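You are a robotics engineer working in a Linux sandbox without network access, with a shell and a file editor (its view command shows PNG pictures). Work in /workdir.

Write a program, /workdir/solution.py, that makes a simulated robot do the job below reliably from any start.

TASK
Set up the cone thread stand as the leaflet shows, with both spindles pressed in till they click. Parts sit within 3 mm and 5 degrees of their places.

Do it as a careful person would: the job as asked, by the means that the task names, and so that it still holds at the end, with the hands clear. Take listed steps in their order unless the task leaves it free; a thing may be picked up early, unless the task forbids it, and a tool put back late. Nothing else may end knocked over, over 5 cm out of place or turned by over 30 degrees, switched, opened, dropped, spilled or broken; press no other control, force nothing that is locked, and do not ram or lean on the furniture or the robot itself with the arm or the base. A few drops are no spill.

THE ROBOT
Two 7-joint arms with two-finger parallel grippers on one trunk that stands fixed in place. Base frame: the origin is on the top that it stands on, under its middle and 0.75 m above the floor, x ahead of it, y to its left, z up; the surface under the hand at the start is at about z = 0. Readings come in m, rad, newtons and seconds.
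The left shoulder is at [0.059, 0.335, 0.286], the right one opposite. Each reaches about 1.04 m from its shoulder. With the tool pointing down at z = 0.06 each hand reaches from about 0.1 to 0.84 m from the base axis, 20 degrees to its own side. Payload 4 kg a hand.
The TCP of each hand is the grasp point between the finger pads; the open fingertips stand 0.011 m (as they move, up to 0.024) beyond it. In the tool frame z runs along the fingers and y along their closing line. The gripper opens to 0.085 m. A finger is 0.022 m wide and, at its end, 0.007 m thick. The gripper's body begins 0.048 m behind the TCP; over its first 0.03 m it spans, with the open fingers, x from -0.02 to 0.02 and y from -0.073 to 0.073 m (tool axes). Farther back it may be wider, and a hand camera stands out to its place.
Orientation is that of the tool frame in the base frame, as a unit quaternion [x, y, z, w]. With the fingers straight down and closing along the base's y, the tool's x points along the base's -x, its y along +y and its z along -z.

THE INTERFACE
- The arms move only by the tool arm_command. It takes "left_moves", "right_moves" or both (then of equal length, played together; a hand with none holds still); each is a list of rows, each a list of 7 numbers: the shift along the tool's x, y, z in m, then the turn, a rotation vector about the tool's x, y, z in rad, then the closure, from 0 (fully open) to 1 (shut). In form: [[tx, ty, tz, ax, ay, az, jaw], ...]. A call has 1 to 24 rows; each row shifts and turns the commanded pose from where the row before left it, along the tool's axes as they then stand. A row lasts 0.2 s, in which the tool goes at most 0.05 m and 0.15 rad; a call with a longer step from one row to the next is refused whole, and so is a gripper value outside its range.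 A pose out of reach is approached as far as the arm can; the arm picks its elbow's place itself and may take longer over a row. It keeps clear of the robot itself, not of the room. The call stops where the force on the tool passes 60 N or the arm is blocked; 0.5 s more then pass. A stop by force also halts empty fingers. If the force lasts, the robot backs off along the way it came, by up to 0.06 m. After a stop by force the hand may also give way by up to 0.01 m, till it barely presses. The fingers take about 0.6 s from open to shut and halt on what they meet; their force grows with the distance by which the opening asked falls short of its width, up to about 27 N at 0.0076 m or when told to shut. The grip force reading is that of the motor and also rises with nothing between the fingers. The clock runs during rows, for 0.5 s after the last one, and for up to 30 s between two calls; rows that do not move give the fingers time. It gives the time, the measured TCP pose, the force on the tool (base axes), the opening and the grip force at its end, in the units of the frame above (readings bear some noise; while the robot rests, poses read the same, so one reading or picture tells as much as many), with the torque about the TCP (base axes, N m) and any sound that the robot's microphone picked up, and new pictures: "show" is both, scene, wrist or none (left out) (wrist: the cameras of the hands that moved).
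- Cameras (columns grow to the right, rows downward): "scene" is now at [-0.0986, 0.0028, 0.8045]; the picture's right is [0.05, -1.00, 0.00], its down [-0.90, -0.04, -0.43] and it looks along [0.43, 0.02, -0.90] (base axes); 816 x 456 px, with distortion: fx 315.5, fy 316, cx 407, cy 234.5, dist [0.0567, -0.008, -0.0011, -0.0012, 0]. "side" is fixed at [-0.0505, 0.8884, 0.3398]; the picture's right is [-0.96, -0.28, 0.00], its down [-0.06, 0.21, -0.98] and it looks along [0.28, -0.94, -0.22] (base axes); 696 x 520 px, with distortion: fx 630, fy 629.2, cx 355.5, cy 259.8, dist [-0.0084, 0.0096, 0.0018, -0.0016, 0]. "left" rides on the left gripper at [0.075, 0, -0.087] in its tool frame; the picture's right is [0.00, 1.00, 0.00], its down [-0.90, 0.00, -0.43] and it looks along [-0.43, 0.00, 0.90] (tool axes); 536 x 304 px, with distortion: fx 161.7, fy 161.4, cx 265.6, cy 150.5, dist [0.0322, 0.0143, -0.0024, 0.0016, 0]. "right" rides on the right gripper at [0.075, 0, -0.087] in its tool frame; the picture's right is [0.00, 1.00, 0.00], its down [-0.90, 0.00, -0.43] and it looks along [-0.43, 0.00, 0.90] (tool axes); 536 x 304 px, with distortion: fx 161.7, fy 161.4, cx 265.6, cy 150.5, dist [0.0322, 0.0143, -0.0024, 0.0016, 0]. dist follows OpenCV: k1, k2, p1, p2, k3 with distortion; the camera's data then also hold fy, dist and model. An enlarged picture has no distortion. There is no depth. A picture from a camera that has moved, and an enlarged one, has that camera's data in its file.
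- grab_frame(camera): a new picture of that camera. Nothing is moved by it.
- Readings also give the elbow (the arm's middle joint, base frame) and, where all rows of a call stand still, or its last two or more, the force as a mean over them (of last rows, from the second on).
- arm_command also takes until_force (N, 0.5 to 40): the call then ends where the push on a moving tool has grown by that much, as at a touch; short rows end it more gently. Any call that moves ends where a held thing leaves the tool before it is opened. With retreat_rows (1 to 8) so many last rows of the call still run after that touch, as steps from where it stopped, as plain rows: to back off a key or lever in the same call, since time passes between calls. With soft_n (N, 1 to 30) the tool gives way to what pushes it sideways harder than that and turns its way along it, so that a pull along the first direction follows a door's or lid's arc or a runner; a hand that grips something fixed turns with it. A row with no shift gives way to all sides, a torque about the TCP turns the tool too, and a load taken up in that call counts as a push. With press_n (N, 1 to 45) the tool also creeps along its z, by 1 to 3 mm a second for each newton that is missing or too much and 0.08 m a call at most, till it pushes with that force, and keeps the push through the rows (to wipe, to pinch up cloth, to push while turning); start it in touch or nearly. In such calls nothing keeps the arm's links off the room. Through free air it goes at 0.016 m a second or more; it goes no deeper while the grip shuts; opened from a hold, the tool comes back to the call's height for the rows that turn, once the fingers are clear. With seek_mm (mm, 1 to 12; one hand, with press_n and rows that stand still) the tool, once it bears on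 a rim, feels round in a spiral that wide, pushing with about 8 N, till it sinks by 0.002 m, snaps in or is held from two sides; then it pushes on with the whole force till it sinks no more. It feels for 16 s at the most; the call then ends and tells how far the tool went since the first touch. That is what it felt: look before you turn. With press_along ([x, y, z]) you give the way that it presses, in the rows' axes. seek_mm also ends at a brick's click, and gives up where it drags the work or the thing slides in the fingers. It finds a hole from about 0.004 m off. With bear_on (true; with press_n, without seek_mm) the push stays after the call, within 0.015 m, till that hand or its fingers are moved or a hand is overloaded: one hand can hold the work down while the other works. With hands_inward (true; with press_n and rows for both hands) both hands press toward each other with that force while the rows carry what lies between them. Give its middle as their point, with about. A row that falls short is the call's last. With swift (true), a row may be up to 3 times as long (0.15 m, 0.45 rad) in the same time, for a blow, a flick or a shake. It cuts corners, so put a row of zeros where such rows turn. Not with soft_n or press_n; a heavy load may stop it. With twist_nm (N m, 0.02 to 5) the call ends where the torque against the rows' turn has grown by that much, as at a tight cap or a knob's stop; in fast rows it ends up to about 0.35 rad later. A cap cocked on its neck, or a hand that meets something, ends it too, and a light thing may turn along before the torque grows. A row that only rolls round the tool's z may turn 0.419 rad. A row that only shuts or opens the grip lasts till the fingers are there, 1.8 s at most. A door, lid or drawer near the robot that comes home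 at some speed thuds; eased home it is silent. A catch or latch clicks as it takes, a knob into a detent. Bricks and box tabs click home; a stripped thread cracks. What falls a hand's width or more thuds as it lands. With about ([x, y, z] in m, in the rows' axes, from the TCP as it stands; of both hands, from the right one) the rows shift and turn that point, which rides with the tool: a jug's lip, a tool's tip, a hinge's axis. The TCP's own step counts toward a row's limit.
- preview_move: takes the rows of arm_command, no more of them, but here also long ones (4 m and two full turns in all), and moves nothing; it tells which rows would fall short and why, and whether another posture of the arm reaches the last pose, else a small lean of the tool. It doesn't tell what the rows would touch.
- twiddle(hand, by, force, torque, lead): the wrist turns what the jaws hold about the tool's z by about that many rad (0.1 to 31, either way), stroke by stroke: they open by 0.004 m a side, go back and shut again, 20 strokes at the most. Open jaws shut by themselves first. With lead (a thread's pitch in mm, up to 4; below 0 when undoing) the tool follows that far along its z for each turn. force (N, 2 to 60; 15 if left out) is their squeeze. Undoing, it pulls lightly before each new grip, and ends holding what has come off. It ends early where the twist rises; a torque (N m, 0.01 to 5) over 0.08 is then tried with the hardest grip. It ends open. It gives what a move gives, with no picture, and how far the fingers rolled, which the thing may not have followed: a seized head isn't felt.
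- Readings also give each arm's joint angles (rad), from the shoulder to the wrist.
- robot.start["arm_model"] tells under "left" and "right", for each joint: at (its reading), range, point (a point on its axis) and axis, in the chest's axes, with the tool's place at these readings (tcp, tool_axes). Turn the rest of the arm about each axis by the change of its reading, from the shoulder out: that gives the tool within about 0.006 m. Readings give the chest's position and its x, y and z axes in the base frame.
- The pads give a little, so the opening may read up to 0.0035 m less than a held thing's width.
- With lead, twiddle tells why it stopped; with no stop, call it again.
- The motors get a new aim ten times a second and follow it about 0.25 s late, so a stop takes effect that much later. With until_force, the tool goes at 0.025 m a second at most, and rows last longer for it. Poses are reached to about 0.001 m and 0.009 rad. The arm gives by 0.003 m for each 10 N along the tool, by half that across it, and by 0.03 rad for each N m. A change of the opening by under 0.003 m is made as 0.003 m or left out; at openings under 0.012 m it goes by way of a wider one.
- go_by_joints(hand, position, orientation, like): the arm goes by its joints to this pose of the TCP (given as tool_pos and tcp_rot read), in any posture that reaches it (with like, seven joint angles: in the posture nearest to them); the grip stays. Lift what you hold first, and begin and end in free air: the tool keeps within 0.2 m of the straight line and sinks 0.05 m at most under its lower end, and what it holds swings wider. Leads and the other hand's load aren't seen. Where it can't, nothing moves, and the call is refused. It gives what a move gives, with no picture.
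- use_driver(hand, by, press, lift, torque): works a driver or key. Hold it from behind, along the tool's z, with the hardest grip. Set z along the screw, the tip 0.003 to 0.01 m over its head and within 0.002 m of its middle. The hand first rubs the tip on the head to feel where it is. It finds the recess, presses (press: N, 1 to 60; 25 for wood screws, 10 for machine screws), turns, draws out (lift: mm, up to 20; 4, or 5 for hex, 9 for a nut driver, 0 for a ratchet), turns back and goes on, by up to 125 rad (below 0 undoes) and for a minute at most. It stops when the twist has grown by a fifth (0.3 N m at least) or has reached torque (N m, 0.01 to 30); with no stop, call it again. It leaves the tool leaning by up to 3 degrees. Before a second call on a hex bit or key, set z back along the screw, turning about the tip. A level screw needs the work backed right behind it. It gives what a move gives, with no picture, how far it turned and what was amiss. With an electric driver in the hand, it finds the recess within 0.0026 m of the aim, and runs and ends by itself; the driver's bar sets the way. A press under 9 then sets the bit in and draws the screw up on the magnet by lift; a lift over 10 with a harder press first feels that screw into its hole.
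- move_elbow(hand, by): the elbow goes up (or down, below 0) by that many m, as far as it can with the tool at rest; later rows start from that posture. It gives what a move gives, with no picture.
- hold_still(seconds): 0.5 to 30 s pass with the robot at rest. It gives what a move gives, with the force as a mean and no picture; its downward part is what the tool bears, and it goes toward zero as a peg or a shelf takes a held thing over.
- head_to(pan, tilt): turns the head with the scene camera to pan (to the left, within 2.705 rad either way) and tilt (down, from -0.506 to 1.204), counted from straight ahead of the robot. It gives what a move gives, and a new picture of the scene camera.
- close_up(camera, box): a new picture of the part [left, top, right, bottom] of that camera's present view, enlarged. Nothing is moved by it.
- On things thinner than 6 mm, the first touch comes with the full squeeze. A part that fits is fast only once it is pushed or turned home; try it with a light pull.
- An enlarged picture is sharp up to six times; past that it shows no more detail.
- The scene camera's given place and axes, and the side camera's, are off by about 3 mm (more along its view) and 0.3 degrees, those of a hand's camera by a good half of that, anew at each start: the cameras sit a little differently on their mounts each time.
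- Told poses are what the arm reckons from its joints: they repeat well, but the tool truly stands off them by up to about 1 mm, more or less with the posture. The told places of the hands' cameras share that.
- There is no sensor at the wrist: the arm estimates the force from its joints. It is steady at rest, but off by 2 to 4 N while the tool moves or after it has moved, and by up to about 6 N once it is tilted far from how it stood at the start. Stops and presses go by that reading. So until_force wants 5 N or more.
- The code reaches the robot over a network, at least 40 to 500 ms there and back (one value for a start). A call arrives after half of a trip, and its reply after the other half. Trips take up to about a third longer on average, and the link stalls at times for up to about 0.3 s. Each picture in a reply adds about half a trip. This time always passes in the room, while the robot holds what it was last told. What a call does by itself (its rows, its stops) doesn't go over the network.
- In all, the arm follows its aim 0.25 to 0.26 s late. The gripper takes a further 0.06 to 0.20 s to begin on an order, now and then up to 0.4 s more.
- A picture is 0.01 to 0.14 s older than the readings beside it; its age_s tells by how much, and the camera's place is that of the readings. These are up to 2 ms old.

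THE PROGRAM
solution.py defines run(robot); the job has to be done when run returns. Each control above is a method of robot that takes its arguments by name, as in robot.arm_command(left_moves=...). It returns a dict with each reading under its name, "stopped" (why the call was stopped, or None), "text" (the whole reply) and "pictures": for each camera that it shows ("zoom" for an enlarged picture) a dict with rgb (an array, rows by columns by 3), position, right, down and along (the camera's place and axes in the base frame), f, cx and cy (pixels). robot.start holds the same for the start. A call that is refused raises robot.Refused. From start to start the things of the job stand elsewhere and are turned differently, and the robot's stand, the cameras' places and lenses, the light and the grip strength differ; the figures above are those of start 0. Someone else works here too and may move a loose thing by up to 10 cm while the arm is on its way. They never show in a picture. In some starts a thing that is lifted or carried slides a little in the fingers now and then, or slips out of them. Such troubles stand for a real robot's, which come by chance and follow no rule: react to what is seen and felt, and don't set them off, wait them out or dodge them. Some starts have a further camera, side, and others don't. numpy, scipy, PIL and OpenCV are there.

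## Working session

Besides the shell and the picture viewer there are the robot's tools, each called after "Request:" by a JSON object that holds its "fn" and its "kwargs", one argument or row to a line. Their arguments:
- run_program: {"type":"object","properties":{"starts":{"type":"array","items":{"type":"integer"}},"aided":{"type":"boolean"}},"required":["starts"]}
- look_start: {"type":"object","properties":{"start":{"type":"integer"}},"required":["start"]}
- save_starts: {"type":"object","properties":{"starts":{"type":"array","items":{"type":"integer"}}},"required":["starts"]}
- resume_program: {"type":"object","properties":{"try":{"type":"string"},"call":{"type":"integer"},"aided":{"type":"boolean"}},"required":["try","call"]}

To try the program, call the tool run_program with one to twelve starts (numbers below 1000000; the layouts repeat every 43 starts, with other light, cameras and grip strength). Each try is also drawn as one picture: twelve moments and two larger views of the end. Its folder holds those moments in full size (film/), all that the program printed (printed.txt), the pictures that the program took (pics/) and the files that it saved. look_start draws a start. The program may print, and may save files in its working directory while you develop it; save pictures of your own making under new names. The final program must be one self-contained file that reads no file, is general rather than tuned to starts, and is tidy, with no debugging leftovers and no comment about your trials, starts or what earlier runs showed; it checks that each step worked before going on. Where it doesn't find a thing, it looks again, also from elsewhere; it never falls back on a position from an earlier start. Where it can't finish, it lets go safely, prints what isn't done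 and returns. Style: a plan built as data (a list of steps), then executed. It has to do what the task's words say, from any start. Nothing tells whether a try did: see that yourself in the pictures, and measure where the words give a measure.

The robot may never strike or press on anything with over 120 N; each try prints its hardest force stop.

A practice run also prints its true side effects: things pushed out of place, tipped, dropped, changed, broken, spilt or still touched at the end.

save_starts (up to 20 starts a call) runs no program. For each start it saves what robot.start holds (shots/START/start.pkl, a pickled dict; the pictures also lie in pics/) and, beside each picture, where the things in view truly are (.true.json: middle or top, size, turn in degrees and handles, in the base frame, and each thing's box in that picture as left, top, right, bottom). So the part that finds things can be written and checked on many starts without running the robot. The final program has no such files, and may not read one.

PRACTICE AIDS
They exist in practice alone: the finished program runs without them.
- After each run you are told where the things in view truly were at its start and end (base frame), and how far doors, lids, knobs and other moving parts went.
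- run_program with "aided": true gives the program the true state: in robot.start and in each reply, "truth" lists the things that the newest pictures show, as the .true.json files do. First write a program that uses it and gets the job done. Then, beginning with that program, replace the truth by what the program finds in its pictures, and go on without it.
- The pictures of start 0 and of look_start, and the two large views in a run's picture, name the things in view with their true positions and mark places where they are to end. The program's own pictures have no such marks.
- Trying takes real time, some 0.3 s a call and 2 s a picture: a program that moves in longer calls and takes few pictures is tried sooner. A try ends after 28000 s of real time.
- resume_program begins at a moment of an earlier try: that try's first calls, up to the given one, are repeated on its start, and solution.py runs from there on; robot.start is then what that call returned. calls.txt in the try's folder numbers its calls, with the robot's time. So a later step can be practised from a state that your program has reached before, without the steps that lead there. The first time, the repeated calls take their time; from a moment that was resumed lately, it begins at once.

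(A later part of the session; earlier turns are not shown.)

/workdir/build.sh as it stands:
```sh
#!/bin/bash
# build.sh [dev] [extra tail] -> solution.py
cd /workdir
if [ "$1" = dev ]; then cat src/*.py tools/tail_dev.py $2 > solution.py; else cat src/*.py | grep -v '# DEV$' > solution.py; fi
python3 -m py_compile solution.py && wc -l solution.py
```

```bash
cd /workdir && cat src/f_rig.py src/g_bench.py
```

```text
# ---------------------------------------------------------------- the robot

RELEASE = 20                # mm by which the fingers open to let go
TOUCH = 7                   # N


class Trouble(Exception):
    """Something went otherwise than planned; the step can be tried anew."""


class Arm:
    """One arm: its newest readings, and the part that it holds (`hold` is that part's pose in the tool's axes)."""

    def __init__(self, name, start):
        chest = frame(start["chest position"], Rotation.from_matrix(np.transpose(start["chest axes"])).as_rotvec())
        self.name = name
        self.chain = Chain(start["arm_model"][name], chest)
        self.side = np.sign(self.chain.shoulder[1])
        self.column = rod(self.chain.shoulder * [1, 1, 0], self.chain.shoulder, 57)
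        self.asked = WIDE_OPEN
        self.part = self.grasp = self.hold = self.gripped = None
        self.read(start)

    def read(self, reply):
        self.pose = frame(reply[f"{self.name}_tool_pos"], Rotation.from_quat(reply[f"{self.name}_tcp_rot"]).as_rotvec())
        self.joints = np.array(reply[f"{self.name}_joint angles"])
        self.opening = reply[f"{self.name}_grip_width"] / MM
        if self.part:
            self.part.pose = self.pose @ self.hold

    def body(self, joints=None):
        """The arm's solids from the table to the fingers; the wrist, which bears the camera, comes last."""
        points, _, tool = (each[0] for each in self.chain.forward(self.joints if joints is None else joints))
        tool = self.pose if joints is None else tool
        return [self.column, rod(points[1], points[3], 56), rod(points[3], points[5], 50),
                Thing(fingers(round(self.opening)), tool), Thing(WRIST, tool)]


class Camera:
    """A camera's lens, where it is said to sit, and by how much that has been found to be off (`mend`)."""

    def __init__(self, name, picture, arm=None):
        self.name, self.arm = name, arm
        self.lens = np.array([[picture["f"], 0, picture["cx"]], [0, picture.get("fy", picture["f"]), picture["cy"]],
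                              [0, 0, 1]], float)
        self.dist = np.array(picture.get("dist", np.zeros(5)), float)
        self.size = np.array(picture["rgb"].shape[1::-1])
        self.mount = (inverse(arm.pose) if arm else frame()) @ self.told(picture)
        self.mend = frame()
        self.doubt = 2 * MM if arm else 6 * MM

    @staticmethod
    def told(picture):
        axes = np.transpose([picture["right"], picture["down"], picture["along"]])
        return frame(picture["position"], Rotation.from_matrix(axes).as_rotvec())

    @property
    def pose(self):
        return (self.arm.pose if self.arm else frame()) @ self.mount @ self.mend

    def box(self, points):
        """The part of the picture to enlarge so as to show these points, or None where they are out of it."""
        local = carry(inverse(self.pose), points)
        local = local[local[:, 2] > 0.02]
        if not len(local):
            return None
        flat = np.clip(local / local[:, 2:], -2, 2)
        pixels = cv2.projectPoints(flat, np.zeros(3), np.zeros(3), self.lens, self.dist)[0][:, 0]
        low, high = np.clip([pixels.min(0), pixels.max(0)], 0, self.size)
        if (high - low).min() < 4:
            return None
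        span = self.size * max(((high - low) / self.size).max(), 1 / 6)
        low = np.clip((low + high - span) / 2, 0, self.size - span)
        return [int(round(edge)) for edge in (*low, *(low + span))]


class Rig:
    """The robot's controls, in terms of poses."""

    def __init__(self, robot):
        self.robot = robot
        self.arms = [Arm(name, robot.start) for name in HANDS]
        pictures = robot.start["pictures"]
        self.scene = Camera("scene", pictures["scene"])
        self.cameras = {arm: Camera(arm.name, pictures[arm.name], arm) for arm in self.arms}
        self.head = [HEAD_FOOT, rod(0.08 * UP, self.scene.pose[:3, 3] * [1, 0, 0.85] - [0.04, 0, 0], 26)]
        self.clicked = False

    def other(self, arm):
        return self.arms[1 - self.arms.index(arm)]

    def call(self, control, **arguments):
        try:
            reply = getattr(self.robot, control)(**arguments)
        except self.robot.Refused as refusal:
            raise Trouble(f"{control} was refused: {refusal}") from refusal
        if "left_tool_pos" in reply:
            for arm in self.arms:
                arm.read(reply)
        self.clicked |= bool(re.search(r"heard:.*(snap|click)", reply["text"]))
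        return reply

    def turn_head(self, pan, tilt):
        self.scene.mount = Camera.told(self.call("head_to", pan=pan, tilt=tilt)["pictures"]["scene"])

    def look(self, camera, points, margin=0.0):
        """An enlarged view of some points and a margin round them, or None if the camera doesn't face them."""
        box = camera.box((np.asarray(points)[:, None] + margin * np.vstack([np.eye(3), -np.eye(3)])).reshape(-1, 3))
        if box is None:
            return None
        picture = self.call("close_up", camera=camera.name, box=box)["pictures"]["zoom"]
        view = View(camera, picture, Camera.told(picture) @ camera.mend, camera.doubt)
        solids = [solid for arm in self.arms for solid in arm.body()[:-1 if arm is camera.arm else None]]
        view.screen = view.screened(hulls_of([HEAD_FOOT, *solids]))
        return view

    def calibrate(self, arm):
        """Find how a hand's camera sits, from where it sees the open fingers."""
        camera = self.cameras[arm]
        view = self.look(camera, carry(arm.pose, OPEN_PADS.edges[OPEN_PADS.edges[:, 0, 2] > -0.015, 0]), 5 * MM)
        view.screen[:], view.doubt = np.inf, 0
        match = fit(OPEN_PADS, arm.pose, [view], Play((2, 2, 2), (0.1, 0.1, 0.1), arm.pose))
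        if match.quality > 0.45:
            camera.mend = camera.mend @ inverse(view.pose) @ arm.pose @ inverse(match.pose) @ view.pose
            camera.doubt = MM

    @staticmethod
    def rows(arm, poses):
        return [[*(inverse(a) @ b)[:3, 3].tolist(), *turn_between(a, b).tolist(), 1 - arm.asked / WIDE_OPEN]
                for a, b in zip([arm.pose, *poses], poses)]

    def reaches(self, arm, poses):
        """Whether the robot expects to get through a path without falling short."""
        picks = np.unique(np.linspace(0, len(poses) - 1, 24).round().astype(int))
        reply = self.call("preview_move", **{f"{arm.name}_moves": self.rows(arm, [poses[index] for index in picks])})
        return "every row is in reach" in reply["text"]

    def play(self, arm, poses, **options):
        """Take the tool through poses, a row each; tells whether a touch ended the move (with until_force)."""
        rows = self.rows(arm, poses)
        for first in range(0, len(rows), 24):
            reply = self.call("arm_command", **{f"{arm.name}_moves": rows[first:first + 24]}, **options)
            stopped = reply["stopped"] or ""
            if arm.part and ("left the tool" in stopped or arm.opening < arm.asked + 2):
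                part, arm.part = arm.part, None
                part.known = False
                self.set_fingers(arm, arm.gripped + RELEASE)
                raise Trouble(f"the {part.name} slipped out of the fingers")
            if stopped and options:
                return True
            if stopped or "out of reach" in reply["text"]:
                raise Trouble(f"the {arm.name} arm fell short: {stopped or 'out of reach'}")
        return False

    def go(self, arm, target, stride=0.03, **options):
        return self.play(arm, line(arm.pose, target, stride), **options)

    def feel(self, arm, target, stride, force=TOUCH):
        """Go toward a target till something is touched; tells whether it was."""
        return self.go(arm, target, stride, until_force=force)

    def swing(self, arm, posture):
        """Take an arm straight to a posture by its joints, in a few stages."""
        stages = np.linspace(arm.joints, posture, 6)[1:]
        for joints, tool in zip(stages, arm.chain.forward(stages)[2]):
            self.call("go_by_joints", hand=arm.name, position=tool[:3, 3].tolist(), like=joints.tolist(),
                      orientation=Rotation.from_matrix(tool[:3, :3]).as_quat().tolist())

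    def seek(self, arm):
        """Feel round for the hole on whose rim the held part stands."""
        self.play(arm, [arm.pose] * 2, press_n=8, seek_mm=4, press_along=(-UP @ arm.pose[:3, :3]).tolist())

    def set_fingers(self, arm, opening):
        arm.asked = float(np.clip(opening, 0, WIDE_OPEN))
        self.play(arm, [arm.pose])


# ---------------------------------------------------------------- what is on the table

TABLE = ((0.0, -0.72), (0.56, 0.62))
LEAFLET_ZONE = ((0.42, -0.45), (0.72, 0.45))
SURE = 0.56                 # the quality of a fit from which a thing counts as found
FAINT = 0.45                # and from which it counts as seen where it is expected


class Part(Thing):
    """A thing on the table. `homes` are the things, and the poses on them, where it is looked for first."""

    def __init__(self, name, kind, homes=()):
        super().__init__(kind.shape, frame())
        self.name, self.kind, self.homes = name, kind, homes
        self.seen = False       # ever
        self.known = False      # to be at its pose now
        self.seat = None        # its pose on the base, once it sits there

    @property
    def racked(self):
        return self.kind in (SPINDLE, MAST) and lean_of(self.pose) < 0.2

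    def middle(self, pose=None):
        return (self.pose if pose is None else pose) @ frame(MM * self.kind.centre * UP)

    def guises(self):
        """The part's pose, and all those that come to the same."""
        pose = self.pose
        if self.kind.round and lean_of(pose) > 5 * DEG:
            pose = pose @ spun(np.arctan2(-pose[2, 1], -pose[2, 0]))
        poses = self.kind.turned(pose)
        reversal = frame(2 * MM * self.kind.centre * UP) @ DOWN
        return np.concatenate([poses, poses @ reversal]) if self.kind.reversible else poses

    def corners(self, pose=None):
        return carry(self.pose if pose is None else pose, np.concatenate(self.shape.hulls))

    def play(self, pose, slack):
        """How far the part may be from a pose in which it was seen or is expected."""
        if not self.kind.grips:
            return Play((slack, slack, 0.5), (0.1, 0.1, 0.6 * slack), pose)
        tilt = (0.4 if self.kind in (SPINDLE, MAST) and lean_of(pose) < 0.2 else 1.5) * slack
        return Play((slack,) * 3, (tilt, tilt, 0 if self.kind.round else slack), self.middle(pose))


class Bench:
    """Finds the things on the table and keeps track of them."""

    def __init__(self, rig):
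        self.rig = rig
        self.earlier = []       # views of the table from before anything was moved
        self.leaflet, self.base = Part("leaflet", LEAFLET), Part("base", BASE)
        spindle_board, mast_board = Part("spindle board", SPINDLE_BOARD), Part("mast board", MAST_BOARD)
        rack = [(spindle_board, frame(MM * np.array([x, 55, 8]))) for x in (0, -50)]
        self.parts = [self.leaflet, self.base, spindle_board, mast_board,
                      Part("mast", MAST, [(mast_board, frame(MM * np.array([0, 60, 8])))]),
                      Part("spindle", SPINDLE, rack), Part("spindle", SPINDLE, rack),
                      Part("red cone", RED_CONE), Part("blue cone", BLUE_CONE),
                      Part("holder", HOLDER), Part("holder", HOLDER)]

    def known(self, *without):
        return [part for part in self.parts if part.known and part not in without]

    def screens(self, part, pose):
        """The solids that may hide some of a part: all those of other things, but for what it may rest on."""
        others = [other for other in self.known(part) if other.seat is None or self.base.known]
        return [hull for hull in hulls_of(others) if hull[:, 2].max() > part.middle(pose)[2, 3] + 0.015]

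    def put(self, part, pose):
        """Take a part to be at this pose; what is seated on the base goes with it."""
        part.pose, part.known, part.seen = pose, True, True
        for other in self.parts:
            if part is self.base and other.seat is not None:
                other.pose = pose @ other.seat

    def cameras_for(self, point, count):
        """The cameras that have the clearest view of a point, the nearer the better."""
        def blur(camera):
            local = carry(inverse(camera.pose), point)
            sight = np.linspace(point, camera.pose[:3, 3], 40)[2:-6]
            solids = [solid for arm in self.rig.arms for solid in arm.body()]
            hidden = min(solid.distance(sight).min() for solid in solids) < 0
            outside = (np.abs(local[:2]) * np.diag(camera.lens)[:2] > 0.48 * camera.size * local[2]).any()
            return np.linalg.norm(local) / camera.lens[0, 0] + hidden + 2 * outside
        cameras = sorted([self.rig.scene, *self.rig.cameras.values()], key=blur)
        return [camera for camera in cameras[:count] if camera is cameras[0] or blur(camera) < 2]

    def cameras_with(self, arm, point, count):
        """A hand's own camera, and as many more as asked of those with a clear view of a point."""
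        own = self.rig.cameras[arm]
        return [own] + [camera for camera in self.cameras_for(point, count + 1) if camera is not own][:count]

    def inspect(self, part, pose, cameras, slack):
        """Fit a part, near a pose, to new close views."""
        views = [self.rig.look(camera, part.corners(pose), 0.02) for camera in cameras]
        views = [view for view in views if view]
        return fit(part.shape, pose, views, part.play(pose, slack), self.screens(part, pose)), views

    def follow(self, part, cameras, slack):
        """Look whether a part is still where it was, and refine its pose."""
        match, _ = self.inspect(part, part.pose, cameras, slack)
        if match.shown.sum() < GLIMPSE:
            return
        if match.quality < FAINT:
            part.known = False
            raise Trouble(f"the {part.name} is not where it was")
        self.put(part, match.pose)

    def look_down(self, zones):
        """Views of zones of the table, each given as a camera, a middle (x, y) and half a width."""
        views = [self.rig.look(camera, [[x + half, y, 0], [x - half, y, 0], [x, y + half, 0], [x, y - half, 0]])
                 for camera, (x, y), half in zones]
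        return [view for view in views if view]

    def overview(self):
        """Views of the whole table from the head, and of what lies under each hand."""
        zones = [(self.rig.scene, (0.27, y), 0.29) for y in (-0.38, 0.22)]
        zones += [(camera, arm.pose[:2, 3] * [0.8, 1], 0.24) for arm, camera in self.rig.cameras.items()]
        views = self.look_down(zones)
        self.earlier = self.earlier or views
        return views

    def around(self, point):
        return self.look_down([(camera, point[:2], 0.16) for camera in self.cameras_for(point, 2)])

    def guesses(self, part, views):
        """Poses at which a part may be, the likeliest first; those in a home come before all others."""
        yield from (thing.pose @ place for thing, place in part.homes if thing.known)
        ranked = []
        region = LEAFLET_ZONE if part is self.leaflet else TABLE
        masks = [other for other in self.known(part) if other.kind.grips and (other.seat is None or self.base.known)
                 or other is self.leaflet]
        for view in views:
            for pose, score in search(part.kind, view, region, masks, self.earlier if part.seen else []):
                match = fit(part.shape, pose, [view], part.play(pose, 4), self.screens(part, pose))
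                ranked.append((self.merit(part, match, [view]) + score, match.pose, view))
        tried = []
        for merit, pose, view in sorted(ranked, key=lambda guess: -guess[0]):
            if merit > 0.75 and len(tried) < 4 and all(not self.alike(part, pose, other) for other in tried):
                tried.append(pose)
                yield from self.on_top(part, pose, view)
                yield pose

    def on_top(self, part, pose, view):
        """Where else a part seen at a pose may be: nearer to the camera, on top of the base or a board."""
        middle = part.middle(pose)[:3, 3]
        sight = (view.pose[:3, 3] - middle) / (view.pose[2, 3] - middle[2])
        for thing in self.known(part) if part.kind.grips else []:
            raised = shifted(pose, (thing.kind.deck - 4) * MM * sight)
            if thing.kind.deck and thing.distance(part.middle(raised)[:3, 3] * [1, 1, 0] + 4 * MM * UP) < 5 * MM:
                yield raised

    def merit(self, part, match, views):
        """How well a match looks like the part. A lying rod must end where it should, unlike the edge of a board."""
        if part.kind is not SPINDLE or lean_of(match.pose) < 0.2:
            return match.likeness
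        beyond = [match.pose @ frame(side * 2 * MM * part.kind.centre * UP) for side in (-1, 1)]
        runs_on = max(fit(part.shape, pose, views, Play((0.3,) * 3, (0.2,) * 3, pose)).likeness for pose in beyond)
        return match.likeness - max(runs_on - 0.4, 0)

    @staticmethod
    def alike(part, a, b):
        distance, angle = apart(part.middle(a), part.middle(b))
        return distance < 0.012 and (a[:3, 2] @ b[:3, 2] > 0.97 if part.kind.round else angle < 0.2)

    def taken(self, part, pose):
        """Whether another thing of its sort is already known to be there."""
        return any(bool(other.kind.grips) == bool(part.kind.grips) and (other.seat is None or other.kind is part.kind)
                   and apart(part.middle(pose), other.middle())[0] < (0.015 if part.kind.grips else 0.08)
                   for other in self.known(part))

    def spot(self, part, views):
        """Search views for a part and check each guess from close by; tells whether it was found."""
        best, found = SURE, None
        for pose in self.guesses(part, views):
            if self.taken(part, pose):
                continue
            cameras = [self.rig.scene] if part is self.leaflet else self.cameras_for(part.middle(pose)[:3, 3], 2)
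            match, close = self.inspect(part, pose, cameras, 4)
            merit = self.merit(part, match, close)
            if merit > best and not self.taken(part, match.pose):
                best, found = merit, (match, close)
            if found and (best > SURE + 0.08 or part.kind in (SPINDLE, MAST) and lean_of(found[0].pose) < 0.2):
                break
        if found:
            self.put(part, self.label_in_front(*found) if part is self.base else found[0].pose)
        if found and part is self.base:
            self.register(self.rig.look(self.rig.scene, part.corners(), 0.02))
        return bool(found)

    @staticmethod
    def label_in_front(match, views):
        """The base's pose, turned end for end if the brass label is on the other side."""
        label = MM * np.mgrid[-26:27:4, -43:-36:3, 20:21].reshape(3, -1).T
        poses, brass = [match.pose, match.pose @ spun(np.pi)], np.zeros(2)
        for view, (index, pose) in itertools.product(views, enumerate(poses)):
            points = carry(pose, label)
            colours = np.log(sample(view.rgb, view.project(points)[0][None])[0] + 25)
            brass[index] += np.clip(colours @ [1, -0.7, -0.3], 0, 0.15) @ view.shows(points, view.screen)
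        return poses[brass.argmax()]

    def register(self, view):
        """Shift a view so that the base lies in it just where it is taken to be; tells whether that worked."""
        slack = 2.5 + view.doubt / MM
        pose, view.doubt = self.base.pose, 0
        match = fit(BASE.shape, pose, [view], Play((slack,) * 3, (0.3, 0.3, 0.8), pose), self.screens(self.base, pose))
        if match.quality < SURE:
            return False
        mended = pose @ inverse(match.pose) @ view.pose
        if view.camera is self.rig.scene:
            view.camera.mend, view.camera.doubt = inverse(view.camera.mount) @ mended, 2 * MM
        view.pose, view.doubt = mended, 0.15 * MM + np.linalg.norm(match.spread[:2]) / 2
        return True

    def gauge(self, part, arm, play):
        """Measure a part on or just over the base, against the base, from all sides that show it."""
        corners = part.corners()
        foot = np.array([*part.pose[:2, 3], 0.02])
        window = np.vstack([corners * [1, 1, 0] + np.minimum(corners[:, 2:], 0.15) * UP,
                            foot + 0.04 * np.column_stack([np.cos(circle(8)), np.sin(circle(8)), np.zeros(8)])])
        views = [self.rig.look(camera, window, 0.005) for camera in self.cameras_with(arm, part.pose[:3, 3], 2)]
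        views = [view for view in views if view and self.register(view)]
        if not views:
            self.base.known = False
            raise Trouble("the base is not where it was")
        matches = []
        for scale in (1, 3):
            wider = Play(scale * np.array(play.shift), scale * np.array(play.turn), play.pivot)
            matches.append(fit(part.shape, part.pose, views, wider, self.screens(part, part.pose)))
            if matches[-1].quality > SURE:
                break
        return max(matches, key=lambda match: match.quality - 0.05 * (match is not matches[0]))
```

```bash
cd /workdir && cat tools/tail_dev.py; cat tools/t.sh; ls runs | tail -30; sed -n 255,270p runs/020_start66/calls.txt | cut -c1-200; python3 tools/mkresume.py 020_start66 5 "blue cone" && ./build.sh dev /tmp/exp.py
```

```text
# ======================= development tail (never in the final file)
import pickle, time, traceback
_LOG = dict(views=[], fits=[])
_NAMES = {id(v.shape): k for k, v in list(globals().items()) if isinstance(v, Kind)}
_NAMES[id(OPEN_PADS)] = "PADS"
_T0 = time.process_time()
_out = open("trace.txt", "w")
def trace(*a): print(*a, file=_out, flush=True)
_print = print
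def print(*a, **k):
    _print(*a, **({"file": _out, "flush": True} | k))
    if not k and not str(a[0]).startswith("  "): _print(*a)
_call = Rig.call
def _call2(self, control, **kw):
    self.n = getattr(self, "n", 0) + 1
    r = _call(self, control, **kw)
    if control == "close_up":
        self.lastpic = r["pictures"]["zoom"]
    else:
        extra = [l[:260] for l in r["text"].split("\n") if l and not l.startswith(("left_", "right_", "chest", "head pan", "t:", "left joints", "right joints", "truth", "stopped"))]
        h = "left" if "left_moves" in kw else "right"
        rows = kw.get(h + "_moves", [])
        if control == "arm_command":
            trace("#%d t=%.0f cpu=%.0f" % (self.n, r["t"], time.process_time() - _T0), h, len(rows), {k: v for k, v in kw.items() if "moves" not in k}, r[h + "_tool_pos"], "F", r[h + "_wrist_force"], "w", r[h + "_grip_width"], "q", np.round(r[h + "_joint angles"], 1).tolist(), (r["stopped"] or "")[:90], [e for e in extra if "stopped in" not in e] or "")
        else:
            trace("#%d" % self.n, control, extra)
    return r
Rig.call = _call2
_look = Rig.look
def _look2(self, camera, points, margin=0.0):
    v = _look(self, camera, points, margin)
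    if v is not None:
        v.index = len(_LOG["views"])
        p = dict(self.lastpic); p["rgb"] = cv2.imencode(".png", p["rgb"])[1]
        _LOG["views"].append(dict(pic=p, cam=camera.name, pose=v.pose, doubt=v.doubt, call=self.n, screen=cv2.imencode(".png", (np.clip(v.screen, 0, 6.5) * 1e4).astype(np.uint16))[1],
                                  arms={a.name: (a.pose, a.joints, a.opening) for a in self.arms}))
    return v
Rig.look = _look2
_fit = fit
def fit(shape, pose, views, play, others=()):
    m = _fit(shape, pose, views, play, others)
    who = sys._getframe(1).f_code.co_name
    if who == "inspect": who = sys._getframe(2).f_code.co_name
    _LOG["fits"].append(dict(shape=_NAMES[id(shape)], pose=pose, views=[(v.index, v.pose, v.doubt) for v in views], play=(play.shift, play.turn, play.pivot), who=who,
                             hulls=[h.astype(np.float32) for h in others], out=(m.pose, m.shown, m.agreed, m.spread, m.quality)))
    if who not in ("guesses", "<genexpr>"):
        trace("   fit%d" % (len(_LOG["fits"]) - 1), who, _NAMES[id(shape)], [v.camera.name[0] + str(v.index) for v in views], "q%.2f/%.2f" % (m.quality, m.likeness), np.round(m.agreed, 2), np.round(m.shown, 2), "at", np.round(m.pose[:3, 3] * 1000, 1), "moved", np.round((m.pose - pose)[:3, 3] * 1000, 1), "lean %.1f" % (lean_of(m.pose) / DEG))
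    return m
_survey = Job.survey
def _survey2(self):
    _survey(self)
    _LOG["survey"] = [(p.name, p.known, p.pose.copy()) for p in self.bench.parts]
    trace("surveyed; missing:", [p.name for p in self.bench.parts if not p.known])
    pickle.dump(_LOG["survey"], open("survey.pkl", "wb"))
Job.survey = _survey2
_grip = Job.grip
def _grip2(self, arm, part, grasp):
    trace("  grasp", arm.name, part.name, "tilt %d" % (lean_of(grasp.pose @ DOWN) / DEG), "pinch" * grasp.grip.pinch, "cost %.1f" % grasp.cost)
    _grip(self, arm, part, grasp)
Job.grip = _grip2
import sys
np.set_printoptions(suppress=True)
_run = run
def run(robot):
    try:
        _run(robot)
    except Exception:
        traceback.print_exc(file=sys.stdout); traceback.print_exc(file=_out)
    finally:
        _LOG["truth"] = robot.start.get("truth")
        pickle.dump(_LOG, open("log.pkl", "wb")); _out.close()
#!/bin/bash
# t.sh RUN_start : compact trace on stdout
sed -E 's/ +/ /g; s/q \[[^]]*\]//; s/cpu=[0-9]+//; s/\{.until_force.: 7\}/uf/; s/stopped in row ([0-9]+) \([a-z]+ hand\): (.{25}).*/STOP\1 \2/; s/\[ /[/g; s/ \{\}//' /workdir/runs/$1/trace.txt | grep -v -E "preview|register|genexpr" | awk '/surveyed/{f=1} f'
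017_start13
017_start22
017_start26
017_start3
017_start5
018_start11
018_start14
018_start22
018_start26
018_start3
018_start4
019_start47
019_start49
019_start52
019_start53
019_start55
019_start56
019_start57
019_start58
020_start54
020_start59
020_start61
020_start62
020_start63
020_start64
020_start66
020_start68
020_start71
020_start72
021_start21
255 371.6 s arm_command
256 371.9 s close_up
257 373.1 s arm_command
258 375.8 s arm_command
259 376.1 s close_up
260 377.7 s arm_command
261 379.2 s arm_command
262 380.0 s preview_move
263 383.4 s arm_command
264 384.8 s arm_command
265 385.2 s preview_move
266 388.0 s arm_command
267 389.2 s arm_command
268 389.6 s close_up
269 390.1 s close_up
270 390.6 s close_up
2006 solution.py
```

Request:
{"fn": "resume_program", "kwargs": {
  "try": "020_start66",
  "call": 264
}}

```text
start 66: the program ran to its end; ended at 665 s after 179 calls; force stops 0; side effects: none; picture: runs/023_start66/film.png
truly, at the start (base frame, m): thread stand base middle [0.263, -0.106, 0.017], turned 11.0 degrees; cone holder middle [0.254, 0.159, 0.027], turned 7.0 degrees; thread cone middle [0.221, -0.475, 0.051], turned -21.0 degrees; cone holder middle [0.274, 0.062, 0.027], turned -167.0 degrees; thread cone middle [0.258, -0.391, 0.051], turned 165.0 degrees; guide mast middle [0.35, -0.406, 0.121], turned -93.0 degrees; spindle middle [0.361, 0.139, 0.051], turned -91.0 degrees; spindle middle [0.361, 0.089, 0.051], turned -91.0 degrees; thread stand leaflet middle [0.562, -0.045, 0.133], turned -84.0 degrees; thread cone board middle [0.29, -0.403, 0.017], turned -93.0 degrees; spindle board middle [0.306, 0.09, 0.012], turned -91.0 degrees
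truly, at the end (base frame, m): thread stand base middle [0.263, -0.106, 0.017], turned 11.0 degrees; cone holder middle [0.206, -0.117, 0.039], turned 17.0 degrees; thread cone middle [0.205, -0.117, 0.067], turned 20.0 degrees; cone holder middle [0.32, -0.094, 0.039], turned 140.0 degrees; thread cone middle [0.319, -0.094, 0.067], turned -132.0 degrees; guide mast middle [0.263, -0.105, 0.12], turned 11.0 degrees; spindle middle [0.206, -0.117, 0.05], turned -154.0 degrees; spindle middle [0.32, -0.094, 0.05], turned -79.0 degrees; doll quilt middle [0.434, 0.314, 0.021], its own corners [[0.407, 0.35, 0.001], [0.343, 0.218, 0.013], [0.494, 0.225, 0.001], [0.448, 0.403, 0.005]], 28% lying open; thread cone board middle [0.291, -0.403, 0.017], turned -93.0 degrees
set the blue cone on the right holder: the blue cone had to be moved first
set the blue cone on the right holder: no way to carry the blue cone to its place
set the blue cone on the right holder: the blue cone slipped out of the fingers
done: set the blue cone on the right holder
done: stand the mast in its socket, eyes over the cones
```

```bash
cd /workdir && cat runs/023_start66/trace.txt | sed -E 's/ +/ /g; s/q \[[^]]*\]//; s/\{.until_force.: 7\}/uf/; s/stopped in row ([0-9]+) \([a-z]+ hand\): (.{25}).*/STOP\1 \2/; s/\[ /[/g; s/ \{\}//' | grep -v -E "preview|register|genexpr" | cut -c1-170 | head -110
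```

```text
#2 t=389 cpu=0 right 10 [0.3501, -0.4164, 0.3707] F [-0.4, 1.6, 0.0] w 0.0656  
#3 t=391 cpu=0 right 1 [0.35, -0.4165, 0.3702] F [-0.4, 1.6, 0.0] w 0.0851  
#4 t=392 cpu=0 left 1 [0.3487, 0.37, 0.3698] F [0.8, 1.0, 1.4] w 0.0851  
 fit0 calibrate PADS ['l0'] q0.88/0.88 [0.88] [0.69] at [345.3 370. 366.3] moved [-3.4 -0. -3.5] lean 179.7
#6 t=393 cpu=0 right 1 [0.35, -0.4165, 0.3702] F [-0.5, 1.6, 0.0] w 0.0851  
 fit1 calibrate PADS ['r1'] q0.81/0.81 [0.81] [0.74] at [350.6 -418.4 367.4] moved [0.6 -1.9 -2.8] lean 179.9
 fit3 spot BLUE_CONE ['s5', 'r6'] q0.24/0.20 [0.23 0.25] [1. 1.] at [319.2 -95.6 22.1] moved [0.1 -0.5 -1.4] lean 1.6
 fit12 spot BLUE_CONE ['r7', 'l8'] q0.59/0.57 [0.68 0.52] [0.46 0.62] at [142.7 -321.4 24.4] moved [-3.2 1. -1.4] lean 94.1
#15 t=408 cpu=9 right 1 [0.3503, -0.4165, 0.3698] F [-0.5, 1.6, -0.1] w 0.0  
#17 t=414 cpu=9 right 24 [0.2928, -0.2616, 0.1823] F [-0.8, -0.7, 1.7] w 0.0  
#18 t=416 cpu=9 right 9 [0.209, -0.2484, 0.0768] F [-0.2, 0.8, 2.9] w 0.0  
 fit13 follow BLUE_CONE ['r9', 'l10'] q0.50/0.48 [0.44 0.59] [0.6 0.39] at [143.1 -320.2 24.4] moved [0.4 1.2 0. ] lean 93.6
#21 t=418 cpu=9 right 1 [0.2106, -0.2466, 0.0845] F [-0.1, 0.0, -1.5] w 0.0  
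#22 t=422 cpu=9 right 17 uf [0.1494, -0.2716, 0.0365] F [2.3, 1.2, 1.1] w 0.0  
#23 t=425 cpu=9 right 11 uf [0.1489, -0.2713, 0.0271] F [-0.3, -0.7, 2.6] w 0.0  
#24 t=430 cpu=9 right 19 uf [0.1552, -0.3607, 0.0261] F [-0.6, 1.5, 0.0] w 0.0  
#25 t=432 cpu=9 right 4 [0.2159, -0.3361, 0.0725] F [-2.6, -0.3, -0.4] w 0.0  
set the blue cone on the right holder: the blue cone had to be moved first
#27 t=438 cpu=10 right 24 [0.3567, -0.3605, 0.3274] F [-0.5, 0.7, -1.6] w 0.0  
#28 t=441 cpu=10 right 10 [0.3495, -0.4188, 0.3688] F [0.1, -0.4, 0.6] w 0.0  
#29 t=442 cpu=10 right 1 [0.3496, -0.4186, 0.3691] F [0.1, -0.4, 0.6] w 0.0848  
 fit14 spot BLUE_CONE ['s13', 'r14'] q0.28/0.23 [0.3 0.25] [1. 1.] at [318.2 -94.2 21.1] moved [-0.9 0.9 -2.4] lean 4.8
 fit23 spot BLUE_CONE ['r15', 'l16'] q0.59/0.57 [0.66 0.54] [0.64 0.81] at [138.5 -375.6 24.1] moved [-1.5 0.3 -3.4] lean 92.0
 fit24 spot BLUE_CONE ['r17', 'l18'] q0.44/0.41 [0.46 0.42] [0.73 0.77] at [140.1 -368. 22.8] moved [-2.4 0.7 -0.1] lean 73.6
 fit25 spot BLUE_CONE ['r19', 'l20'] q0.41/0.34 [0.43 0.39] [0.81 0.55] at [97. -442.5 37.5] moved [-0.6 -0.1 0.9] lean 107.1
 fit26 spot BLUE_CONE ['r21', 'l22'] q0.41/0.40 [0.48 0.18] [0.79 0.22] at [99.7 -434.1 30.2] moved [-0.1 0.1 1.2] lean 76.8
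#42 t=450 cpu=11 right 1 [0.3496, -0.4186, 0.3691] F [0.1, -0.4, 0.6] w 0.076  
#44 t=457 cpu=11 right 24 [0.5012, -0.8235, 0.2631] F [1.1, -0.3, -0.1] w 0.076  
#45 t=463 cpu=11 right 24 [0.0699, -0.4904, 0.0625] F [1.6, 0.3, 1.7] w 0.076  
 fit27 follow BLUE_CONE ['r23', 'l24'] q0.57/0.55 [0.57 0.56] [0.89 0.79] at [137.8 -376.2 25.2] moved [-0.8 -0.6 1.1] lean 92.8
#48 t=465 cpu=11 right 1 [0.0684, -0.4894, 0.0613] F [1.8, 1.2, 1.8] w 0.076  
#49 t=467 cpu=11 right 8 uf [0.0851, -0.4601, 0.0429] F [0.5, 0.3, 1.2] w 0.076  
 fit28 follow BLUE_CONE ['r25'] q0.70/0.70 [0.7] [1.] at [138. -375.7 27.2] moved [0.3 0.5 2. ] lean 93.7
#51 t=468 cpu=11 right 1 [0.0862, -0.4602, 0.0436] F [0.8, 0.4, -0.1] w 0.076  
#52 t=471 cpu=11 right 9 uf [0.1054, -0.4284, 0.0257] F [0.8, -0.4, 0.6] w 0.076  
 fit29 follow BLUE_CONE ['r26'] q0.72/0.72 [0.72] [1.] at [138.6 -374.7 28.7] moved [0.6 1. 1.5] lean 97.0
#54 t=473 cpu=11 right 1 uf [0.1053, -0.4287, 0.0257] F [0.8, -0.5, 0.6] w 0.076  
 grasp right blue cone tilt 29 cost 7.2
#55 t=475 cpu=11 right 1 [0.1063, -0.4289, 0.0257] F [-0.7, 0.2, 1.3] w 0.0472  
#56 t=476 cpu=11 right 3 [0.1055, -0.428, 0.0574] F [1.0, 1.4, -0.6] w 0.0472  
#58 t=512 cpu=41 right 24 [0.2536, -0.5766, 0.2215] F [-0.8, 1.5, 1.4] w 0.0467  
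#59 t=517 cpu=41 right 22 [0.4442, -0.3123, 0.0972] F [0.6, 0.7, 0.3] w 0.0448  
#60 t=521 cpu=41 right 24 uf [0.445, -0.3121, 0.0704] F [-1.1, 1.0, 2.3] w 0.0448  STOP17 the force on the tool cha
#61 t=522 cpu=41 right 1 [0.445, -0.3121, 0.0703] F [-0.8, 1.1, 2.2] w 0.0675  
#62 t=524 cpu=41 right 5 [0.4824, -0.3339, 0.1376] F [-0.2, 0.1, -1.2] w 0.0675  
set the blue cone on the right holder: no way to carry the blue cone to its place
#63 t=526 cpu=42 right 1 [0.4827, -0.3338, 0.1371] F [-0.6, -0.2, -1.1] w 0.0755  
#65 t=529 cpu=42 right 9 [0.4411, -0.31, 0.1508] F [2.2, 0.7, -0.8] w 0.0755  
 fit30 follow BLUE_CONE ['r27', 's28'] q0.69/0.67 [0.77 0.61] [1. 1.] at [435.5 -308.4 0.1] moved [-5.3 1.4 -7.4] lean 0.1
#68 t=531 cpu=42 right 1 [0.4365, -0.3082, 0.1512] F [0.8, -0.1, 0.0] w 0.0755  
#69 t=534 cpu=42 right 10 uf [0.4341, -0.308, 0.1026] F [-0.7, 1.8, 1.9] w 0.0755  
 fit31 follow BLUE_CONE ['r29'] q0.72/0.69 [0.72] [1.] at [435.9 -307.7 -0.3] moved [0.4 0.7 -0.3] lean 0.3
#71 t=536 cpu=42 right 1 [0.4356, -0.3085, 0.1029] F [-0.3, 0.5, -0.3] w 0.0755  
#72 t=538 cpu=42 right 8 uf [0.4358, -0.307, 0.0625] F [0.5, 0.9, 1.1] w 0.0755  
 fit32 follow BLUE_CONE ['r30'] q0.80/0.78 [0.8] [0.96] at [436.1 -307.4 -0. ] moved [0.3 0.3 0.2] lean 0.5
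 grasp right blue cone tilt 0 cost 0.6
#74 t=540 cpu=42 right 1 [0.436, -0.3072, 0.0631] F [0.8, 1.4, 1.1] w 0.0461  
#75 t=542 cpu=42 right 3 [0.4361, -0.3069, 0.0958] F [0.0, 0.5, -1.9] w 0.0435  
#77 t=544 cpu=42 right 11 [0.3949, -0.2042, 0.1518] F [1.1, -0.1, 0.3] w 0.0317  STOP6 the held thing left the t
#78 t=546 cpu=43 right 1 [0.3949, -0.2042, 0.1517] F [1.0, -0.2, 0.2] w 0.0669  
set the blue cone on the right holder: the blue cone slipped out of the fingers
#80 t=550 cpu=43 right 12 [0.3497, -0.4151, 0.3692] F [-1.3, 0.1, -0.3] w 0.0669  
#81 t=552 cpu=43 right 1 [0.3494, -0.4164, 0.3701] F [0.0, 1.1, -1.2] w 0.0851  
 fit33 spot BLUE_CONE ['s33', 'r34'] q0.25/0.21 [0.25 0.26] [1. 1.] at [318.8 -95.2 22.3] moved [-0.3 -0.2 -1.2] lean 3.5
 fit42 spot BLUE_CONE ['r35', 's36'] q0.74/0.73 [0.8 0.69] [1. 1.] at [419.5 -263.6 -0.6] moved [-0.6 -0.1 0.2] lean 0.3
#88 t=559 cpu=45 right 1 [0.3494, -0.4163, 0.37] F [0.0, 1.1, -1.3] w 0.0765  
#90 t=563 cpu=45 right 13 [0.4199, -0.2624, 0.1423] F [-0.1, -0.6, 1.0] w 0.0765  
 fit43 follow BLUE_CONE ['r37', 's38'] q0.66/0.65 [0.74 0.53] [1. 0.65] at [419.4 -263.2 -0.2] moved [-0.1 0.4 0.4] lean 0.2
#93 t=565 cpu=45 right 1 [0.42, -0.2632, 0.1425] F [0.6, 0.9, 0.4] w 0.0765  
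#94 t=567 cpu=45 right 8 uf [0.4201, -0.2633, 0.1035] F [-0.2, 0.4, 1.8] w 0.0765  
 fit44 follow BLUE_CONE ['r39'] q0.73/0.71 [0.73] [1.] at [420.1 -263.1 -0.1] moved [0.6 0.1 0. ] lean 0.2
#96 t=569 cpu=45 right 1 [0.4201, -0.2634, 0.1037] F [-0.3, 0.3, 1.8] w 0.0765  
#97 t=572 cpu=45 right 9 uf [0.4201, -0.2634, 0.0633] F [-0.7, 0.0, 2.6] w 0.0765  
 fit45 follow BLUE_CONE ['r40'] q0.81/0.79 [0.81] [1.] at [420.2 -262.7 0. ] moved [0.1 0.5 0.2] lean 0.4
 grasp right blue cone tilt 0 cost 0.6
#99 t=573 cpu=45 right 1 [0.42, -0.2637, 0.0635] F [-1.0, -0.3, 2.5] w 0.0472  
#100 t=575 cpu=45 right 3 [0.4194, -0.2636, 0.0957] F [0.2, 0.9, -1.7] w 0.0472  
#102 t=579 cpu=46 right 14 [0.3185, -0.0944, 0.189] F [1.2, -1.3, -1.8] w 0.0472  
 fit46 follow BASE ['r41', 's42'] q0.84/0.83 [0.78 0.87] [0.47 0.88] at [262.1 -106.1 -1.3] moved [-0.1 0.5 -0.3] lean 0.1
#105 t=582 cpu=46 right 4 uf [0.3192, -0.0945, 0.169] F [-1.0, 0.7, 1.8] w 0.0472  
 fit50 gauge BLUE_CONE ['r43', 's44', 'l45'] q0.72/0.72 [0.82 0.71 0.67] [0.29 0.31 0.42] at [320.7 -94.5 106.9] moved [0.5 -0.1 1.3] lean 2.1
 align blue cone [-1.71 -0.07 -11.89] 2.09 [0.82 0.71 0.67] [0.28 0.23 0.37]
#109 t=585 cpu=46 right 3 uf [0.3195, -0.0952, 0.1566] F [1.2, -0.3, 1.6] w 0.0472  
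#110 t=586 cpu=46 right 1 uf [0.3196, -0.0951, 0.157] F [1.2, -0.4, 1.6] w 0.0472  
 fit54 gauge BLUE_CONE ['r46', 's47', 'l48'] q0.62/0.62 [0.69 0.66 0.53] [0.49 0.33 0.46] at [318.5 -95.2 92.2] moved [-0.5 -0.4 -2.6] lean 0.8
 align blue cone [0.5 0.7 2.75] 0.77 [0.69 0.66 0.53] [0.26 0.23 0.28]
#114 t=588 cpu=46 right 1 uf [0.3209, -0.0947, 0.1602] F [-1.0, 1.7, -0.1] w 0.0472  
#115 t=590 cpu=46 right 1 uf [0.3209, -0.0945, 0.1602] F [-1.0, 1.6, -0.1] w 0.0472  
#116 t=590 cpu=46 right 1 uf [0.3217, -0.0957, 0.1602] F [-1.8, 2.2, -1.3] w 0.0472  
#117 t=592 cpu=46 right 1 uf [0.3207, -0.0954, 0.1588] F [0.3, 1.1, -1.2] w 0.0472  
#118 t=592 cpu=46 right 1 uf [0.322, -0.0946, 0.1597] F [-0.3, 0.0, -1.2] w 0.0472  
 fit58 gauge BLUE_CONE ['r49', 's50', 'l51'] q0.66/0.66 [0.72 0.57 0.68] [0.38 0.33 0.44] at [319.7 -93.7 97.2] moved [-0.1 0.2 2.3] lean 2.0
 align blue cone [-0.67 -0.8 -2.25] 1.99 [0.72 0.57 0.68] [0.27 0.23 0.3 ]
#122 t=596 cpu=47 right 3 uf [0.3182, -0.0953, 0.1575] F [0.3, 1.2, 0.0] w 0.0472  
#123 t=596 cpu=47 right 1 uf [0.3197, -0.0944, 0.1576] F [-0.3, 0.4, -0.9] w 0.0472  
#124 t=598 cpu=47 right 1 uf [0.3192, -0.0948, 0.1575] F [0.3, 1.2, -0.8] w 0.0472  
 fit62 gauge BLUE_CONE ['r52', 's53', 'l54'] q0.69/0.69 [0.68 0.64 0.72] [0.5 0.32 0.46] at [318.7 -94.2 93.4] moved [-0.6 0.2 -1.6] lean 0.7
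 align blue cone [0.32 -0.36 1.59] 0.66 [0.68 0.64 0.72] [0.25 0.23 0.26]
#128 t=600 cpu=47 right 1 uf [0.3179, -0.0956, 0.1591] F [-0.3, 1.5, -1.5] w 0.0472  
#129 t=601 cpu=47 right 1 uf [0.319, -0.0947, 0.1588] F [-0.4, 0.9, -0.8] w 0.0472  
#130 t=604 cpu=47 right 8 uf [0.3193, -0.0942, 0.149] F [0.2, 0.9, 2.1] w 0.0472  
 down False [0.3 0.5 -9.8] 61.7 False
#131 t=607 cpu=47 right 12 {'until_force': 10} [0.3183, -0.0942, 0.0918] F [-0.5, 0.7, 0.7] w 0.0472  
 down False [-0.7 0.4 -67. ] 4.5 False
#132 t=609 cpu=47 right 8 uf [0.3183, -0.0939, 0.0874] F [-0.4, 1.4, 1.9] w 0.0472  STOP7 the force on the tool cha
 down True [-0.6 0.8 -71.4] 0.1 False
#133 t=611 cpu=47 right 1 [0.3183, -0.0939, 0.0874] F [-0.1, 1.7, 1.3] w 0.0672  
#134 t=612 cpu=47 right 4 [0.319, -0.0945, 0.1676] F [1.3, 0.3, -1.8] w 0.0672  
 fit66 gauge BLUE_CONE ['r55', 's56', 'l57'] q0.64/0.63 [0.68 0.61 0.62] [1. 1. 0.97] at [318.5 -94.3 23.3] moved [-0.4 0.3 0.2] lean 0.2
 seated [-0.38 0.34 0.15] 0.2 [0.68 0.61 0.62]
```

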